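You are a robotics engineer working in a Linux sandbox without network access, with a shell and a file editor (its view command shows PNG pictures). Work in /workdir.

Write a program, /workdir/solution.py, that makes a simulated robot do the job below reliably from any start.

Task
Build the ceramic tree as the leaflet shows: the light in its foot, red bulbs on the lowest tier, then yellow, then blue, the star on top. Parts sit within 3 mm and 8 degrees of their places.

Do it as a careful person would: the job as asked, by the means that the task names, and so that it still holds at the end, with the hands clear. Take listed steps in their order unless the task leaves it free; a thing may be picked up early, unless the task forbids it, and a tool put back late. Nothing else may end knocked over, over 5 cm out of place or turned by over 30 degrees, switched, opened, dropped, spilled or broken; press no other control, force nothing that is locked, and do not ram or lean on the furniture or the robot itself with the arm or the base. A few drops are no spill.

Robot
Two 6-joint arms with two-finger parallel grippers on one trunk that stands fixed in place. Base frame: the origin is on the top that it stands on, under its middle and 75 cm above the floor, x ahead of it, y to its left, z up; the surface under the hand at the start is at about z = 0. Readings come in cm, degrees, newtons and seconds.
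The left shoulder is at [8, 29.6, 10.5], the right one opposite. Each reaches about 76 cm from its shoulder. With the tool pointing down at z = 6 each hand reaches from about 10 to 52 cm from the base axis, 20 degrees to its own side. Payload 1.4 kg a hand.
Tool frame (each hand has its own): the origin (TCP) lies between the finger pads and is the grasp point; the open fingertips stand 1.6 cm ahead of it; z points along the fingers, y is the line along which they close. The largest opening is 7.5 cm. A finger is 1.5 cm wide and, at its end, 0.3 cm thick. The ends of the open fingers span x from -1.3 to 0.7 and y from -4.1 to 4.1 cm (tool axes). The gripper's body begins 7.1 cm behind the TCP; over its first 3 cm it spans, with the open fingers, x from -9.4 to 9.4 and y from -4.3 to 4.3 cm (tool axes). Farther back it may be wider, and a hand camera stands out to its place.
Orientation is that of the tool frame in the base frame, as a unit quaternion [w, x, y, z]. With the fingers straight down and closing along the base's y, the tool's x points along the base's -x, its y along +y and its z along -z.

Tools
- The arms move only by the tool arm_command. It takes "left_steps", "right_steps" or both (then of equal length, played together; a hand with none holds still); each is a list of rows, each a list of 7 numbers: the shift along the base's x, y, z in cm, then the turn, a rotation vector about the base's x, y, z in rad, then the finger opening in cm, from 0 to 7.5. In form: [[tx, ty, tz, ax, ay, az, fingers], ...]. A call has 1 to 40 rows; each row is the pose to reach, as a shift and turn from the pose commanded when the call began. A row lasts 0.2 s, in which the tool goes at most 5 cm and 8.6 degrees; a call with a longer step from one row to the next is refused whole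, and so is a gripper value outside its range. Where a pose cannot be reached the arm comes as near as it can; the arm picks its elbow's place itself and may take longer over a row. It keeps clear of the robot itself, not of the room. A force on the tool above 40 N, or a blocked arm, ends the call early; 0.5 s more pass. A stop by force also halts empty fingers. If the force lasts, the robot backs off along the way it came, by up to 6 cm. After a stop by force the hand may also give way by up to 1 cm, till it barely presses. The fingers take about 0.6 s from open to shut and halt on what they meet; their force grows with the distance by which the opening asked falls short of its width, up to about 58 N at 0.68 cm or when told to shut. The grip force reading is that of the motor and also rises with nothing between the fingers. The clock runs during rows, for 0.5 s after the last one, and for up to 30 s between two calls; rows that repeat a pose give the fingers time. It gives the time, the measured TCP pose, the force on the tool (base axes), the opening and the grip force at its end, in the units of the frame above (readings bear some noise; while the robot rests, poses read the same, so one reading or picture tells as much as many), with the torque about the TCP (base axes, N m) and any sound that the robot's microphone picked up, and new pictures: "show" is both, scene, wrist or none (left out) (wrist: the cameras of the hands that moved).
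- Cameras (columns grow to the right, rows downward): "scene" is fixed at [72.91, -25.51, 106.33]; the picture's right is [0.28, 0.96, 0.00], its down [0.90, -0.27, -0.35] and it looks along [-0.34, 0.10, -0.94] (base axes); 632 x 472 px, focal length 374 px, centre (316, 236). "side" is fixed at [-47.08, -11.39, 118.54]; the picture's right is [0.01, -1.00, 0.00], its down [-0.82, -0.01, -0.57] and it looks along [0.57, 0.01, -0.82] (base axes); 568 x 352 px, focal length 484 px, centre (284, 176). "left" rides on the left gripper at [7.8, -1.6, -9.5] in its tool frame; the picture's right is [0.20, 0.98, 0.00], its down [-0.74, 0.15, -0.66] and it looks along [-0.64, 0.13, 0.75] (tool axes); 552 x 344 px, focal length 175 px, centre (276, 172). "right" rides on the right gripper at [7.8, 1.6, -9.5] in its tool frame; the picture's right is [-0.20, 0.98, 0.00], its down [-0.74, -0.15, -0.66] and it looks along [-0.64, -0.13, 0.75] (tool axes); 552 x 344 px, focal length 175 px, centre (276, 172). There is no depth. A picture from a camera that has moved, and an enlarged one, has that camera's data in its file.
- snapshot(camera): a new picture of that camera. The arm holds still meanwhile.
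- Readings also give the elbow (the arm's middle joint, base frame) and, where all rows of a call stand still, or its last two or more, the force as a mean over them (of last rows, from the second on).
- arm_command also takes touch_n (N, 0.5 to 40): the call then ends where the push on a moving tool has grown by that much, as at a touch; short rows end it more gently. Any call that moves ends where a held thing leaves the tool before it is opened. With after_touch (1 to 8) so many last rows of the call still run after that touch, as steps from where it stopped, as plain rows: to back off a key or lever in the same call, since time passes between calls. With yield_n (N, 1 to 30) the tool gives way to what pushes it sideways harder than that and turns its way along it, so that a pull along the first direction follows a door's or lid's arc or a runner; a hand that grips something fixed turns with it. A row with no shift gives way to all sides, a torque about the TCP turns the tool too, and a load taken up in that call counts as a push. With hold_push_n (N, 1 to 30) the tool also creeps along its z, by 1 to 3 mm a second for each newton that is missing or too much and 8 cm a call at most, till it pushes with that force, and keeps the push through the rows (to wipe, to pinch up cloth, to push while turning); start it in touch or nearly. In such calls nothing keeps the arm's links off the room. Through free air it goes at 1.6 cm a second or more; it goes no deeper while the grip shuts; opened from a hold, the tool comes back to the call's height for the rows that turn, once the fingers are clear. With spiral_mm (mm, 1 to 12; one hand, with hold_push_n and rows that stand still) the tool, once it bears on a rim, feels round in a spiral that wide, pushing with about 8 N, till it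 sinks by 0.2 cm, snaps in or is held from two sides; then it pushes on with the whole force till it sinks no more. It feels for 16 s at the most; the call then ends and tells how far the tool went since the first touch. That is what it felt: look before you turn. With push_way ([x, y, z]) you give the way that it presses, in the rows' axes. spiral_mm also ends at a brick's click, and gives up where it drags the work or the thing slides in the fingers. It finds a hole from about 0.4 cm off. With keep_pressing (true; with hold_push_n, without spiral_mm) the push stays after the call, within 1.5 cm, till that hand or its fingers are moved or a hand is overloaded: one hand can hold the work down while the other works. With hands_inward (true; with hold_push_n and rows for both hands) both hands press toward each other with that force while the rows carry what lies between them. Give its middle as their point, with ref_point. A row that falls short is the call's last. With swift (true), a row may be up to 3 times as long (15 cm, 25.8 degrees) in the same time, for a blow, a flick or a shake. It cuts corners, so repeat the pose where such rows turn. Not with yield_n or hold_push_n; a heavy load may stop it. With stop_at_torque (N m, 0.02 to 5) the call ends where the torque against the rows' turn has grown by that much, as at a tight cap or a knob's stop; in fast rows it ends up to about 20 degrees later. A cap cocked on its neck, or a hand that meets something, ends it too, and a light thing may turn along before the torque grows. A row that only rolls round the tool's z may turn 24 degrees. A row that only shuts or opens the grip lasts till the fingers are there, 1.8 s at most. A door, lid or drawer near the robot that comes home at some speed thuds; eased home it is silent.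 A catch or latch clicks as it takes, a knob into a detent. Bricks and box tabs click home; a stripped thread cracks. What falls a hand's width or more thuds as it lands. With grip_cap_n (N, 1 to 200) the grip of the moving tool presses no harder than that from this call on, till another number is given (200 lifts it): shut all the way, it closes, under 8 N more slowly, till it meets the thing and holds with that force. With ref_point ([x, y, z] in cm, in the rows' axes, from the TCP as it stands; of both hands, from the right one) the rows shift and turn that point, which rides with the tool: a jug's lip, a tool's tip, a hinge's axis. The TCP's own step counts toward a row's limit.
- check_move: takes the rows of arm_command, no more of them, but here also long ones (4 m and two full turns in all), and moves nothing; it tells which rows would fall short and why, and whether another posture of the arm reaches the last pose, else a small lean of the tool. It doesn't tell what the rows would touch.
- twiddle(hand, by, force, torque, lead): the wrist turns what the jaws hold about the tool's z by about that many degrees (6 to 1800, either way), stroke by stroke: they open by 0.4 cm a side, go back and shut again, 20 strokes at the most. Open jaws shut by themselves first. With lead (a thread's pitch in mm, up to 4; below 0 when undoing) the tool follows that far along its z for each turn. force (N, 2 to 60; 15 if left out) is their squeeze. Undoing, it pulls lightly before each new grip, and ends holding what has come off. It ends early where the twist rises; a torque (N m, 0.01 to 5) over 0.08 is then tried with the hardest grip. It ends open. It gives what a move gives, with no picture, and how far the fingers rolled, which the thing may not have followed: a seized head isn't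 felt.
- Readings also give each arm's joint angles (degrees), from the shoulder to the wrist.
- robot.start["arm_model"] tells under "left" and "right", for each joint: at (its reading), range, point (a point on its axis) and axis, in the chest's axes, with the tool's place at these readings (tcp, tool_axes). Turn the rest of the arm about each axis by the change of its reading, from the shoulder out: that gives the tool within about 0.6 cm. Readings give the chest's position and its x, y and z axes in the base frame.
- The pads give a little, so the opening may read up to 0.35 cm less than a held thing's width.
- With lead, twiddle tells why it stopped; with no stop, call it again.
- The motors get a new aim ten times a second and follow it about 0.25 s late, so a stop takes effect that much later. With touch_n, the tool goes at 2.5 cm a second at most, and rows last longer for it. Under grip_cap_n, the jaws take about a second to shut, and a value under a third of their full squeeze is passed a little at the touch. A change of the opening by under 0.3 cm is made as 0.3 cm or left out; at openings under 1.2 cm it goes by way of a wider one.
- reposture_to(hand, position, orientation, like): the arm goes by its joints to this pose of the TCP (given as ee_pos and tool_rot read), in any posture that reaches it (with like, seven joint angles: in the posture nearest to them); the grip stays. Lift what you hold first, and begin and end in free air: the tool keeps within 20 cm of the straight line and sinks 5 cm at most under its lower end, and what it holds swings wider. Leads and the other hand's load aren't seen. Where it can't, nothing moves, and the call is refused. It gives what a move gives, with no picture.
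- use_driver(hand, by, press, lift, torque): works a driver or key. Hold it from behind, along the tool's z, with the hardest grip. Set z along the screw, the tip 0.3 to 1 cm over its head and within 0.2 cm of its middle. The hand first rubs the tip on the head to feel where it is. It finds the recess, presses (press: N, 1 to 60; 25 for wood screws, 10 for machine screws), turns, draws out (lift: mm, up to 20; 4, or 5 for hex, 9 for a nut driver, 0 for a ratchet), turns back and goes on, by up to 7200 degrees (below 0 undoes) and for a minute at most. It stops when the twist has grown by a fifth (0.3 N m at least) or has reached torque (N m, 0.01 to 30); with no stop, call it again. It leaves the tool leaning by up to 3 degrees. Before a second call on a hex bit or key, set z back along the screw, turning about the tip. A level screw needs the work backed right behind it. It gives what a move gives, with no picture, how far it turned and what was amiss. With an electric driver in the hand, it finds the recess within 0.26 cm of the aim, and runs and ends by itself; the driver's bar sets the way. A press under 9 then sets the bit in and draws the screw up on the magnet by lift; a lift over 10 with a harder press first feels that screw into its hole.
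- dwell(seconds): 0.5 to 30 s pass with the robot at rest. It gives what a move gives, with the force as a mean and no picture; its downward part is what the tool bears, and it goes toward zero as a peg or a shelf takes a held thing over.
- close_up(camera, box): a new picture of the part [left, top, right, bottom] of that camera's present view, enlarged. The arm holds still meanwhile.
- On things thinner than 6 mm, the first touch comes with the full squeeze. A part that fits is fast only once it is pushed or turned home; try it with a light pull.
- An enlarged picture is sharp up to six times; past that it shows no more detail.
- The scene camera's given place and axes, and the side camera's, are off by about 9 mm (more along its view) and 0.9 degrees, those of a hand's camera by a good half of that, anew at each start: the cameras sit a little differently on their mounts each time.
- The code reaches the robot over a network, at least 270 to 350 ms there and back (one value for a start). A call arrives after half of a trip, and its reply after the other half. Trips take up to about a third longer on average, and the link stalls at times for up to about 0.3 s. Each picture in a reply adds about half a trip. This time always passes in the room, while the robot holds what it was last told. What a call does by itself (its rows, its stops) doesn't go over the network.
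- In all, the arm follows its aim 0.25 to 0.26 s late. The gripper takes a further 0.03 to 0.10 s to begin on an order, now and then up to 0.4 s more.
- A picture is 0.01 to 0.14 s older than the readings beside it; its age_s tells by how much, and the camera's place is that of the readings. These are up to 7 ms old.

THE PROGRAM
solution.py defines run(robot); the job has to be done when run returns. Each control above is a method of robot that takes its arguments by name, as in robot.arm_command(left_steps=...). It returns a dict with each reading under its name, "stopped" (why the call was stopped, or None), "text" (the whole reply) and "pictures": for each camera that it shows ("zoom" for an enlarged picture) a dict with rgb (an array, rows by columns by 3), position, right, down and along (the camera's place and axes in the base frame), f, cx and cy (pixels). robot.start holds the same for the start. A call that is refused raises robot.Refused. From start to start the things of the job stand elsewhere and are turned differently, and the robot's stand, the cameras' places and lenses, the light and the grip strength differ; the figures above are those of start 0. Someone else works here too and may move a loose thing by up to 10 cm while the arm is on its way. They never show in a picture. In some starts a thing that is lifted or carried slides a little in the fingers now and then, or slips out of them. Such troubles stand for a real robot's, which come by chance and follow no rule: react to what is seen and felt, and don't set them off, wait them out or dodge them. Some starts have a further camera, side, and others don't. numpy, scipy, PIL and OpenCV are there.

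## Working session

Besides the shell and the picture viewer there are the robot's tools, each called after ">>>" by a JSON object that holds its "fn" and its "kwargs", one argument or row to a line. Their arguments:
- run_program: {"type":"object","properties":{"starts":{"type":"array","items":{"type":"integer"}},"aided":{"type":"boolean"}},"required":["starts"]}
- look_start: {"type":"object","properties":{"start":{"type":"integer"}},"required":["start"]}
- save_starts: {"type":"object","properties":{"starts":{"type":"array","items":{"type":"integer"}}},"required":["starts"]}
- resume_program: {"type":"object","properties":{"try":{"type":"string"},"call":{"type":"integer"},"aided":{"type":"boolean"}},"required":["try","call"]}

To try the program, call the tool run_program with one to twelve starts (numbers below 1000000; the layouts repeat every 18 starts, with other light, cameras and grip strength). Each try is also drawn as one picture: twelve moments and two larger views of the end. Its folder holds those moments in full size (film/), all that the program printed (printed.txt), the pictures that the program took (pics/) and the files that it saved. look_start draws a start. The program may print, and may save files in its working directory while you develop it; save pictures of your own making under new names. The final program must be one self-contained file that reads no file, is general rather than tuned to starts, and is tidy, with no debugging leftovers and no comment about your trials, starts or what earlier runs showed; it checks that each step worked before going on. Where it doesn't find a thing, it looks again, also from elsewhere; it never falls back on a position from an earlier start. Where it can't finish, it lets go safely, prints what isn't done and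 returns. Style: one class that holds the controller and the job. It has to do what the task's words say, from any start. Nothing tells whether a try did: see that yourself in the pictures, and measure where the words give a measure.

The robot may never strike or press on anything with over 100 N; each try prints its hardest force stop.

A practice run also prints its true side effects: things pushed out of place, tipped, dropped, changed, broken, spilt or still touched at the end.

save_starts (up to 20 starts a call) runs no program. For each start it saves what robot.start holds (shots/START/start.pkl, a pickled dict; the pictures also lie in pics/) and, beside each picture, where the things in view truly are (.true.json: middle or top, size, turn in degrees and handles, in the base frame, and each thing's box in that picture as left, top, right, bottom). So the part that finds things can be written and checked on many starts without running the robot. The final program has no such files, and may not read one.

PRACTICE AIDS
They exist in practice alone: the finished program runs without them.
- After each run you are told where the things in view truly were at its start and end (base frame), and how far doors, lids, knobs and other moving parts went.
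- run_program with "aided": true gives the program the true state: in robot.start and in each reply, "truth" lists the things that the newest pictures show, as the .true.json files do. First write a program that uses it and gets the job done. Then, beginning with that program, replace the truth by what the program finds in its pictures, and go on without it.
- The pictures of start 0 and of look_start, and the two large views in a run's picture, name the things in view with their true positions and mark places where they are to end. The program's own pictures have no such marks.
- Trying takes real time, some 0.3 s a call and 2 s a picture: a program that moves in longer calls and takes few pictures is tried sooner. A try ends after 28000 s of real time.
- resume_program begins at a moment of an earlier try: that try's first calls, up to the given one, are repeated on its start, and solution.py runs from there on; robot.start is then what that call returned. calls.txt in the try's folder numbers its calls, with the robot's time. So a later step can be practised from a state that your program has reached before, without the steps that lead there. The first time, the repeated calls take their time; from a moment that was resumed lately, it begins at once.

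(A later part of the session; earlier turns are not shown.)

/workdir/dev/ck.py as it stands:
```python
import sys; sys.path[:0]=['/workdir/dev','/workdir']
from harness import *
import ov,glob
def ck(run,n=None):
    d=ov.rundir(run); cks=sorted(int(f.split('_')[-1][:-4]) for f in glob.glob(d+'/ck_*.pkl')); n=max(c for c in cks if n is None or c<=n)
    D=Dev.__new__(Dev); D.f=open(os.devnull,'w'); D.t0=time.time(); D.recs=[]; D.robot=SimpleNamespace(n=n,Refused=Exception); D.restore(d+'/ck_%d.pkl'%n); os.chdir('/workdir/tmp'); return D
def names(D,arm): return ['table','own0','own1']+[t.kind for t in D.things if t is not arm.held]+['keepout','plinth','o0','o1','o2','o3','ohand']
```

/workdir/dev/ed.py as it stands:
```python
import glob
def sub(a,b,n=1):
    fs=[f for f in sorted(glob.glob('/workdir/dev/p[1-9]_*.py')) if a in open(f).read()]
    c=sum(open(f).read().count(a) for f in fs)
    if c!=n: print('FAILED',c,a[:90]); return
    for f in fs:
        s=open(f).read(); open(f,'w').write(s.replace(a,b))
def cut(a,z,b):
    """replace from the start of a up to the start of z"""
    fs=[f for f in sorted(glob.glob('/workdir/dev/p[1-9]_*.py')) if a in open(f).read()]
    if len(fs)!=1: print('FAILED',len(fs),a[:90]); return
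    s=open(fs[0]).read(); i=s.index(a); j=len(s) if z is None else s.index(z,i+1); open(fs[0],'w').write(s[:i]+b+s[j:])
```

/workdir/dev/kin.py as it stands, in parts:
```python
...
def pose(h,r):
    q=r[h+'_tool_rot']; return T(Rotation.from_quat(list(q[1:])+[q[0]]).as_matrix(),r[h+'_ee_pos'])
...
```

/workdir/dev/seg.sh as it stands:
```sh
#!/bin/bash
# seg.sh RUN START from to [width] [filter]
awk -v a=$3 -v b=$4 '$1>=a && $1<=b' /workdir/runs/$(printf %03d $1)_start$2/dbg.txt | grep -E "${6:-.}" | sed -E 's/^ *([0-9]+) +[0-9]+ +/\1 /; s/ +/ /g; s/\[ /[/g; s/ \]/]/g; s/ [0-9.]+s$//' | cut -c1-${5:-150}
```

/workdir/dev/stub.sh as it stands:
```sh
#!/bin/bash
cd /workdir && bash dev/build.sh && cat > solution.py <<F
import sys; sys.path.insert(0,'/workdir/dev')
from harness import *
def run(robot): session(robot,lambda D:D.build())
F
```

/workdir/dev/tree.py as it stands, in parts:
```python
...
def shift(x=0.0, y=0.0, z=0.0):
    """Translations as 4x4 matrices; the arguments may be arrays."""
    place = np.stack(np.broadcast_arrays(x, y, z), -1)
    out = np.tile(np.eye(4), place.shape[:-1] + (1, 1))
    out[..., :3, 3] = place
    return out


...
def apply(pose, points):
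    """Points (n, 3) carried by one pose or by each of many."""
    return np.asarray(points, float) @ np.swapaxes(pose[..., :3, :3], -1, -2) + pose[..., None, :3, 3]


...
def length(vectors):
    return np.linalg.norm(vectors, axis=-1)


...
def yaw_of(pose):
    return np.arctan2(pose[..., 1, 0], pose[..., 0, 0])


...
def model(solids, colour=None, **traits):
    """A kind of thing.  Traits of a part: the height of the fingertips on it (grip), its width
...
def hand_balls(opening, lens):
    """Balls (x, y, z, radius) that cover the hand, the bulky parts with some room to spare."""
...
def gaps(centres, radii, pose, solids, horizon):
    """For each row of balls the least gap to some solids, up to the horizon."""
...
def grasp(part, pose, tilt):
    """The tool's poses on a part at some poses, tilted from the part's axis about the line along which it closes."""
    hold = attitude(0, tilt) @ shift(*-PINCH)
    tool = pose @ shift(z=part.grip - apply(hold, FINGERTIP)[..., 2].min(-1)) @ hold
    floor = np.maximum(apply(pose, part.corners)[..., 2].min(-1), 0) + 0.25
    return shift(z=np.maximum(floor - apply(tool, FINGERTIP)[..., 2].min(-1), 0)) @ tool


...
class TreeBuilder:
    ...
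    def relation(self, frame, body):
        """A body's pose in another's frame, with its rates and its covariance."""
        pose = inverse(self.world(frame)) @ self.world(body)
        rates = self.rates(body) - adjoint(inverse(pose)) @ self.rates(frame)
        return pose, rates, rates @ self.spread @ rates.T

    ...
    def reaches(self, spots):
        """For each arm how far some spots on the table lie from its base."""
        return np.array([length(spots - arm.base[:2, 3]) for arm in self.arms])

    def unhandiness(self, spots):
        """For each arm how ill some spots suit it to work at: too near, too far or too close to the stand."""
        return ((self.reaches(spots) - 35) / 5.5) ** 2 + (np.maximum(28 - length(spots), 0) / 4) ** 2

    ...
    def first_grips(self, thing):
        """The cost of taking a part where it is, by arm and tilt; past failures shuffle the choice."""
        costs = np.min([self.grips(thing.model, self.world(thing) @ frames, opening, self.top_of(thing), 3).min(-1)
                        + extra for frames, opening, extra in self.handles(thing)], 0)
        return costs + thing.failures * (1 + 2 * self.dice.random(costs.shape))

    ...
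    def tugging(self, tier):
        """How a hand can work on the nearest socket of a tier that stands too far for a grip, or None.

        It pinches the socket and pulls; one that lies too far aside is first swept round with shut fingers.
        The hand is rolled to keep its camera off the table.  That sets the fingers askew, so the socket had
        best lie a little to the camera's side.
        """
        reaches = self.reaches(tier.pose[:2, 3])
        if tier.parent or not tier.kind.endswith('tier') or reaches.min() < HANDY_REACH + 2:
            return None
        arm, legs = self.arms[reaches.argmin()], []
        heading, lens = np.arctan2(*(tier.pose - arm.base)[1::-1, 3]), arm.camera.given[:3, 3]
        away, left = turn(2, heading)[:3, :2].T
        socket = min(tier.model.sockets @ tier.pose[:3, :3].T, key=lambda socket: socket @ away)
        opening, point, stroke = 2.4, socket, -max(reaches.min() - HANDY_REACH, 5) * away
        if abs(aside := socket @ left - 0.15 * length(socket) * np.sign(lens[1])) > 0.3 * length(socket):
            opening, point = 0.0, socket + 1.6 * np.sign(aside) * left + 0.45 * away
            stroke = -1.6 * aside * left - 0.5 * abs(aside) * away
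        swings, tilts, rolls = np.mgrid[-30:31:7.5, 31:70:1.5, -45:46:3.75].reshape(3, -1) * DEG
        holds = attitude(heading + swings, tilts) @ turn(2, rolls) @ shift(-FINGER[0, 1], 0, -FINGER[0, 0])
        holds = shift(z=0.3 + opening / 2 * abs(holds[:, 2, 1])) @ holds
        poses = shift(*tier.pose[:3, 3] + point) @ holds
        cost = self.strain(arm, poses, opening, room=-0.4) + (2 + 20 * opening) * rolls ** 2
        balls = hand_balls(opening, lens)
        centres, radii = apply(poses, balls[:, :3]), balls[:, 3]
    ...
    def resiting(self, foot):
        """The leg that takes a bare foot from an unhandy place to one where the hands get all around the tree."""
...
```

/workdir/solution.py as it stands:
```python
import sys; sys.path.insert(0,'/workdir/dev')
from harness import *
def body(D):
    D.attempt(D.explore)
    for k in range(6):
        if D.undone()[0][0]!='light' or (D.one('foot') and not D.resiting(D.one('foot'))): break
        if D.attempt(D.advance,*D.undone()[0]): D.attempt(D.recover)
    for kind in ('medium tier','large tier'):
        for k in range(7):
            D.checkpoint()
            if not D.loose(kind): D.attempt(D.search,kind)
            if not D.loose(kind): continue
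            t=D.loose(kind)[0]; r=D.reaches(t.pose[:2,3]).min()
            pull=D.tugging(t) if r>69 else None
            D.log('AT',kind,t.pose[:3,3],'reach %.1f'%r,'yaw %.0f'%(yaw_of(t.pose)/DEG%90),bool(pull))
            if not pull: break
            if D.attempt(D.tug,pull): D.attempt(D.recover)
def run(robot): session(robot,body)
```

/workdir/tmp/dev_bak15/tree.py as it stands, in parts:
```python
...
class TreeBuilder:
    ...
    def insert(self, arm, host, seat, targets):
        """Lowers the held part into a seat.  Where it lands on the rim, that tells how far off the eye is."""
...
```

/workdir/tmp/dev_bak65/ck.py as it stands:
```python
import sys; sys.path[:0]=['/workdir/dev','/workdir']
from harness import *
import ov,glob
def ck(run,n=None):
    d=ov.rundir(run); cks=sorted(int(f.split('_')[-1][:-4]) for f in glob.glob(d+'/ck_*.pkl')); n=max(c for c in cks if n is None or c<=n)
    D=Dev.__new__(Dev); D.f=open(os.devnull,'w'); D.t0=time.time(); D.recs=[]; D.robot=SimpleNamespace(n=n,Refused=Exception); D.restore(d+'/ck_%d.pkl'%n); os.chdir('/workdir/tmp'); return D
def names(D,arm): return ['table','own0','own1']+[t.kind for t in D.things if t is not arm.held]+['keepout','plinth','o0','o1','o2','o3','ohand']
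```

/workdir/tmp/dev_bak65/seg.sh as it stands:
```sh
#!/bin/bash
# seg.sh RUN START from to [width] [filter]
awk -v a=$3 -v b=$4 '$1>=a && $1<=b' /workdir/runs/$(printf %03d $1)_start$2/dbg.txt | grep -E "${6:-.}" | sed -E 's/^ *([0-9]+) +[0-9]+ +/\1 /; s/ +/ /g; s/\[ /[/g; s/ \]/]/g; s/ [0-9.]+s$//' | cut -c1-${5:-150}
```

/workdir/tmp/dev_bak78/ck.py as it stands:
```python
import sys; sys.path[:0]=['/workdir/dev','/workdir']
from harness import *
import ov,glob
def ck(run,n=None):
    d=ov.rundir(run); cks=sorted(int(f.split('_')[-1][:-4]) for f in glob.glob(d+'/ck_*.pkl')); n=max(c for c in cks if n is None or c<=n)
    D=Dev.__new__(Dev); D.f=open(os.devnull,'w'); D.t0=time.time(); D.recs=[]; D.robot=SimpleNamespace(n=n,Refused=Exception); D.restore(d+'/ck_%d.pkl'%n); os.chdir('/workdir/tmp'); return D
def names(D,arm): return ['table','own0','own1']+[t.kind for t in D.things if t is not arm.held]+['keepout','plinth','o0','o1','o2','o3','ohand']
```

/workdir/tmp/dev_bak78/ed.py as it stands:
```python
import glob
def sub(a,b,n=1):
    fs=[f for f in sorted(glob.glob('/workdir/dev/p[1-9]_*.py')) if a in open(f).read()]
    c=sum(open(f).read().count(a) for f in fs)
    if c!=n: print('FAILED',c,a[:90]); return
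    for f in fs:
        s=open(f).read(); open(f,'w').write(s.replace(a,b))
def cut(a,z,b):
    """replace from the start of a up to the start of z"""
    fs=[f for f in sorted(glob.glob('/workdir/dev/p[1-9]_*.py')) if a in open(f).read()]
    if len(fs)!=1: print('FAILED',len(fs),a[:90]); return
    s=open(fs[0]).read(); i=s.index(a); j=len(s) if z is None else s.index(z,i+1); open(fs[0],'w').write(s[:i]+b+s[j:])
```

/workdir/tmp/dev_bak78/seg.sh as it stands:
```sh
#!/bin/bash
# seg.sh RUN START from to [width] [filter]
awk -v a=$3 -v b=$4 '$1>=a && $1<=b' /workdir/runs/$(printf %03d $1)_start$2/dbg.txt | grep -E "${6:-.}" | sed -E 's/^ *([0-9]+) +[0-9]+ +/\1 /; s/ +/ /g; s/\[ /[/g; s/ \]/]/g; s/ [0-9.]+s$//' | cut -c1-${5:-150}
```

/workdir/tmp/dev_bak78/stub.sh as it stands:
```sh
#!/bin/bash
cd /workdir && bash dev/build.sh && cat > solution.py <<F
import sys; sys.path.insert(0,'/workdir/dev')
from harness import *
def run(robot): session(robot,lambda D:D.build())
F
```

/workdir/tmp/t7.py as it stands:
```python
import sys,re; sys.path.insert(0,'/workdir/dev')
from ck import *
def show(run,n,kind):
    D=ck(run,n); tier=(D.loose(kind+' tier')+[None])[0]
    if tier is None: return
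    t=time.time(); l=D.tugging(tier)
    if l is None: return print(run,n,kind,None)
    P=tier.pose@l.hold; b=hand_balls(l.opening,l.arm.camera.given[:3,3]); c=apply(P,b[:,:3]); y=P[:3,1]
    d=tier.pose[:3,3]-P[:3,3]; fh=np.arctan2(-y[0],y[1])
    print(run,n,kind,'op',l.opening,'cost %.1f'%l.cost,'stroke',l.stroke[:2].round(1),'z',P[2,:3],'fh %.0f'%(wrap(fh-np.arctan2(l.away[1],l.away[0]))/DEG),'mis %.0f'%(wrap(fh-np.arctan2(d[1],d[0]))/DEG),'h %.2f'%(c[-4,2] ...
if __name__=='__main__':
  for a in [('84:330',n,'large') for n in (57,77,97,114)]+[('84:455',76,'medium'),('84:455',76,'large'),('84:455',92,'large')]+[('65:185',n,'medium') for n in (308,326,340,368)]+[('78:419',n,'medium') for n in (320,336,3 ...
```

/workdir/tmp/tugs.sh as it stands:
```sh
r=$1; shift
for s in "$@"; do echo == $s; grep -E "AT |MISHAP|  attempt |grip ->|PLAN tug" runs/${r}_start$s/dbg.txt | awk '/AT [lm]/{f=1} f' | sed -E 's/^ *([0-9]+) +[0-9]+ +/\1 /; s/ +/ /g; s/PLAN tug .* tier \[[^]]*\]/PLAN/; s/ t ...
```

```bash
cd /workdir; bash tmp/tugs.sh 086 330 348 455 473; grep -h "TEXT" runs/086_start{330,348}/dbg.txt | cut -c1-130; grep -h "MISHAP\|PLAN foot" runs/086_start{455,473}/dbg.txt | cut -c1-150
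```

```text
== 330
61 AT medium [68.17 13.09 0. ] reach 63.8 yaw 82 False
61 AT large [79.11 -9.56 -0.01] reach 75.5 yaw 13 True|PLAN 0.0 [-4.91 7.49 0. ] cost -9.1| miss [0.09 0.14 0.46]|grip -> 0.0 18.9
78 AT large [79.28 -7.24 -0. ] reach 76.3 yaw 86 True|PLAN 0.0 [-3.78 5.42 0. ] cost -11.1| miss [ 0.19 -0.04 0.46]|grip -> 0.0 18.6
94 AT large [79.1 -5.77 -0. ] reach 76.6 yaw 72 True|PLAN 2.4 [-5.53 -1.87 -0. ] cost 6.5| miss [0.23 0.42 1.2 ]|grip -> 1.79 16.3
115 AT large [75.54 -7.2 -0. ] reach 72.8 yaw 70 True|PLAN 2.4 [-4.09 -1.37 -0. ] cost 3.8| miss [0.32 0.1 1.27]|grip -> 1.69 16.9
131 AT large [72.63 -7.47 -0. ] reach 69.9 yaw 78 True|PLAN 0.0 [-1.4 1.9 0. ] cost -4.8| miss [-0.06 0.05 0.42]|grip -> 0.0 44.6
153 AT large [72.68 -7.09 -0. ] reach 70.1 yaw 75 True|PLAN 0.0 [-1.23 1.65 0. ] cost -4.4| miss [-0.04 -0.06 0.44]|grip -> 0.0 44.5
169 AT large [72.75 -6.89 -0. ] reach 70.2 yaw 74 True|PLAN 0.0 [-1.38 1.84 0. ] cost -5.3| miss [ 0.23 -0.13 0.48]|grip -> 0.0 44.7
== 348
59 AT medium [68.2 12.98 0.01] reach 63.9 yaw 82 False
59 AT large [79.1 -9.7 -0.02] reach 75.6 yaw 13 True|PLAN 0.0 [-4.9 7.52 0. ] cost -9.1| miss [0.2 0.31 0.58]|grip -> 0.05 0.1
79 AT large [79.24 -7.04 0. ] reach 76.4 yaw 82 True|PLAN 0.0 [-3.31 4.72 0. ] cost -11.2| miss [0.17 0.09 0.53]|grip -> 0.05 0.0
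95 AT large [79.05 -5.72 0. ] reach 76.6 yaw 68 True|PLAN 2.4 [-5.54 -1.87 -0. ] cost 5.5| miss [0.16 0.11 1.11]|grip -> 1.82 17.1
119 AT large [74.2 -6.22 0. ] reach 71.8 yaw 77 True|PLAN 0.0 [-1.87 2.5 0. ] cost -7.6| miss [0.05 0.16 0.41]|grip -> 0.0 0.0
135 AT large [74.12 -5.7 -0. ] reach 71.9 yaw 72 True|PLAN 2.4 [-3.72 -1.35 -0. ] cost 5.8| miss [ 0.31 -0.06 1.09]|grip -> 1.8 17.7
151 AT large [72.15 -6.94 0. ] reach 69.6 yaw 62 True|PLAN 2.4 [-2.87 -1.02 -0. ] cost 16.1| miss [-0.02 -0.32 1.23]|grip -> 1.58 16.4
165 AT large [70.76 -6.89 0. ] reach 68.3 yaw 65 False
== 455
44 AT medium [80.04 11.4 0. ] reach 76.6 yaw 41 False
44 AT large [ 79.09 -15.47 -0. ] reach 74.0 yaw 14 True|PLAN 0.0 [-0.66 -6.37 -0. ] cost -10.6| miss [0.1 0.09 0.51]|grip -> 0.0 41.8
69 AT large [ 79.55 -17.08 -0. ] reach 73.9 yaw 26 True|PLAN 0.0 [-0.5 -3.99 -0. ] cost -11.1| miss [-0. 0.05 0.46]|grip -> 0.0 42.5
93 AT large [ 79.75 -17.61 -0. ] reach 74.0 yaw 31 True|PLAN 2.4 [-7.12 -1.22 -0. ] cost -2.5| miss [0.36 0.42 1.36]|grip -> 1.72 16.1
111 AT large [ 74.6 -17.04 -0. ] reach 69.1 yaw 49 True|PLAN 2.4 [-6.96 -1.34 -0. ] cost -5.9| miss [0.18 0.04 1.31]|grip -> 1.64 17.0
130 AT large [ 69.23 -16.03 0. ] reach 64.0 yaw 70 False
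== 473
35 AT medium [80.27 11.31 0. ] reach 77.0 yaw 41 False
35 AT large [ 79.33 -15.7 -0. ] reach 74.4 yaw 14 True|PLAN 0.0 [-0.68 -6.32 -0. ] cost -10.3| miss [0.11 0.05 0.45]|grip -> 0.0 42.3
57 AT large [ 79.81 -17.18 0. ] reach 74.5 yaw 27 True|PLAN 0.0 [-0.5 -3.9 -0. ] cost -10.9| miss [-0.06 0.04 0.44]|grip -> 0.0 41.8
79 AT large [ 79.86 -17.63 -0. ] reach 74.3 yaw 32 True|PLAN 2.4 [-7.3 -1.24 -0. ] cost -1.6| miss [0.14 0.36 1.09]|grip -> 1.61 16.4|MISHAP slide RuntimeError the right arm was stopped: stopped in row 15 (right hand): th
96 AT large [ 81.06 -17.98 -0. ] reach 75.4 yaw 32 True|PLAN 2.4 [-7.94 -1.29 -0. ] cost 2.0| miss [0.34 0.34 1.1 ]|grip -> 1.8 16.4|MISHAP slide RuntimeError the right arm was stopped: stopped in row 14 (right hand): t
117 AT large [ 77.53 -15.91 -0. ] reach 72.2 yaw 61 True|PLAN 2.4 [-10.04 -2.01 -0. ] cost -11.1| miss [ 0.22 -0.02 1.21]|grip -> 1.64 16.2
133 AT large [ 68.73 -16.51 -0. ] reach 63.5 yaw 72 False
  31    59 PLAN foot [58.1  7.5 -0. ] left tilt 38 cost 15.3 -> table [ 24. -20.   0.]
  35    69 PLAN foot [57.8  7.5 -0. ] left tilt 38 cost 15.6 -> table [ 24. -20.   0.]
  39    75 MISHAP advance RuntimeError the left hand has lost sight of its work
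  40    76 PLAN foot [57.7  7.5 -0. ] left tilt 38 cost 18.6 -> table [ 24. -20.   0.]
  40    76 PLAN foot [57.7  7.5 -0. ] left tilt 38 cost 17.8 -> table [ 24. -20.   0.]
  44    81 MISHAP advance RuntimeError the foot is not where it was
  90   210 MISHAP slide RuntimeError the right arm was stopped: stopped in row 15 (right hand): the held thing left the tool; the commanded pose is no
 111   280 MISHAP slide RuntimeError the right arm was stopped: stopped in row 14 (right hand): the held thing left the tool; the commanded pose is no
```

```bash
cd /workdir; export OMP_NUM_THREADS=1; cat > tmp/t8.py <<'E'
import sys,re; sys.path.insert(0,'/workdir/dev')
from ck import *
D=ck('86:473',35); f=D.one('foot'); print(f.pose[:3,3],yaw_of(f.pose)/DEG,np.sqrt(D.relation(None,f)[2][2,2])/DEG,f.failures, D.unhandiness(f.pose[:2,3]))
for g in (4.3,4.45):
    f.model.grip=g; c=D.first_grips(f); print(g,[(a,int(TILTS[k]/DEG),round(c[a,k],1)) for a in (0,1) for k in range(len(TILTS)) if np.isfinite(c[a,k])]); p=D.resiting(f); print(p and (p.cost,p.station.seats[0,:2,3]))
for kind in ('foot','large tier','medium tier','small tier','tip'):
    m=MODELS[kind]; out=[]
    for t in range(-75,76,15):
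        P=grasp(m,shift()[None],t*DEG); b=hand_balls(m.width+GAPE,np.array([7.8,1.6,-9.5])); out.append(gaps(apply(P,b[:,:3]),b[:,3],shift(),m.solids,4)[0])
    print(kind,np.round(out,2))
E
python3 tmp/t8.py; bash dev/seg.sh 86 455 31 44 170 | grep -v "^.. route"
```

```text
[57.8   7.45 -0.01] 60.0018370353391 32.31058510083839 0 [15.88 27.32]
4.3 []
None
4.45 []
None
foot [0.2  0.41 0.38 0.46 0.46 0.44 0.47 0.49 0.5  0.49 0.47]
large tier [-0.46 -0.05  0.24  0.32  0.32  0.3   0.33  0.35  0.36  0.35  0.33]
medium tier [-0.07  0.27  0.24  0.32  0.32  0.3   0.33  0.35  0.36  0.35  0.33]
small tier [0.28 0.27 0.24 0.32 0.32 0.3  0.33 0.35 0.36 0.35 0.33]
tip [0.82 0.82 0.78 0.72 0.73 0.73 0.75 0.74 0.74 0.74 0.72]
31 pic right f174 !large:0.62/4 light:0.81/2 yellow:1.00/0 yellow:1.00/1
31 SEARCH []
31 PLAN foot [58.1 7.5 -0.] left tilt 38 cost 15.3 -> table [24. -20. 0.]
34 square 0.0 -> -7.4 sd 1.4
34 pic left f174 foot:0.92/3 !large:0.53/1 !medium:0.55/2 yellow:1.00/0 blue:0.93/0 blue:1.00/1
35 pic left f426 foot:0.87/3 large:0.80/0 medium:0.84/1 blue:1.00/1
35 PLAN foot [57.8 7.5 -0.] left tilt 38 cost 15.6 -> table [24. -20. 0.]
37 pic left f174 foot:0.92/2 !large:0.61/1 !medium:0.54/1 blue:1.00/0 blue:1.00/1
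38 slide [-0.19 0.2 -4.53] miss [-0.09 0.07 -1.1] F [3. -1. 1.] w 6.16
39 pic left f302 !foot:0.14/1 !foot:0.17/3 !large:0.56/3 !medium:0.62/1 blue:1.00/5
39 MISHAP advance RuntimeError the left hand has lost sight of its work
40 slide [0. 0. 4.] miss [0.1 0.07 0.67] F [-3. 1. -1.] w 6.16
40 PLAN foot [57.7 7.5 -0.] left tilt 38 cost 18.6 -> table [24. -20. 0.]
40 PLAN foot [57.7 7.5 -0.] left tilt 38 cost 17.8 -> table [24. -20. 0.]
42 pic left f174 !foot:0.01/0 !foot:0.01/2 large:0.64/1 !medium:0.53/0 blue:1.00/1 blue:1.00/1 !light:0.44/0
43 pic left f266 !foot:0.00/0 !foot:0.00/1 large:0.69/0 medium:0.63/0 blue:1.00/1 !light:0.21/0
44 pic left f174 !large:0.61/0 !medium:0.53/0 blue:1.00/0 blue:1.00/0 foot:1.00/0 0.2s +foot[64.9 3.2 0.]
44 MISHAP advance RuntimeError the foot is not where it was
44 AT medium tier [80.04 11.4 0.] reach 76.6 yaw 41 False
44 AT large tier [79.09 -15.47 -0.] reach 74.0 yaw 14 True
44 PLAN tug large tier [79.09 -15.47 -0.] 0.0 [-0.66 -6.37 -0.] cost -10.6
```

```bash
cd /workdir/dev; export OMP_NUM_THREADS=1; python3 - <<'E'
from ed import *
sub("""        if abs(aside := socket @ left - 0.15 * length(socket) * np.sign(lens[1])) > 0.3 * length(socket):
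""","""        bias = length(socket) * np.interp(reaches.min(), (71, 75), (0, 0.15))
        if abs(aside := socket @ left - bias * np.sign(lens[1])) > 0.45 * length(socket) - bias:
""")
sub("""That sets the fingers askew, so the socket had
        best lie a little to the camera's side.""","""At full stretch that sets the fingers askew, so the
        socket had best lie a little to the camera's side.""")
E
cd ..; bash dev/stub.sh; cat solution.py; python3 tmp/t7.py | head -3; rm -rf tmp/dev_bak86; cp -r dev tmp/dev_bak86
```

```text
import sys; sys.path.insert(0,'/workdir/dev')
from harness import *
def run(robot): session(robot,lambda D:D.build())
84:330 57 large op 0.0 cost -9.1 stroke [-4.9  7.5] z [-0.63  0.55 -0.55] fh -41 mis -91 h 1.11 g 0.98 el 39
84:455 76 medium op 0.0 cost -9.2 stroke [-3.7 -6. ] z [-0.62 -0.62 -0.48] fh 56 mis 99 h 0.56 g 0.92 el 34
84:455 76 large op 0.0 cost -10.7 stroke [-0.7 -7. ] z [-0.56 -0.56 -0.62] fh 47 mis 98 h 0.46 g 1.00 el 43
```

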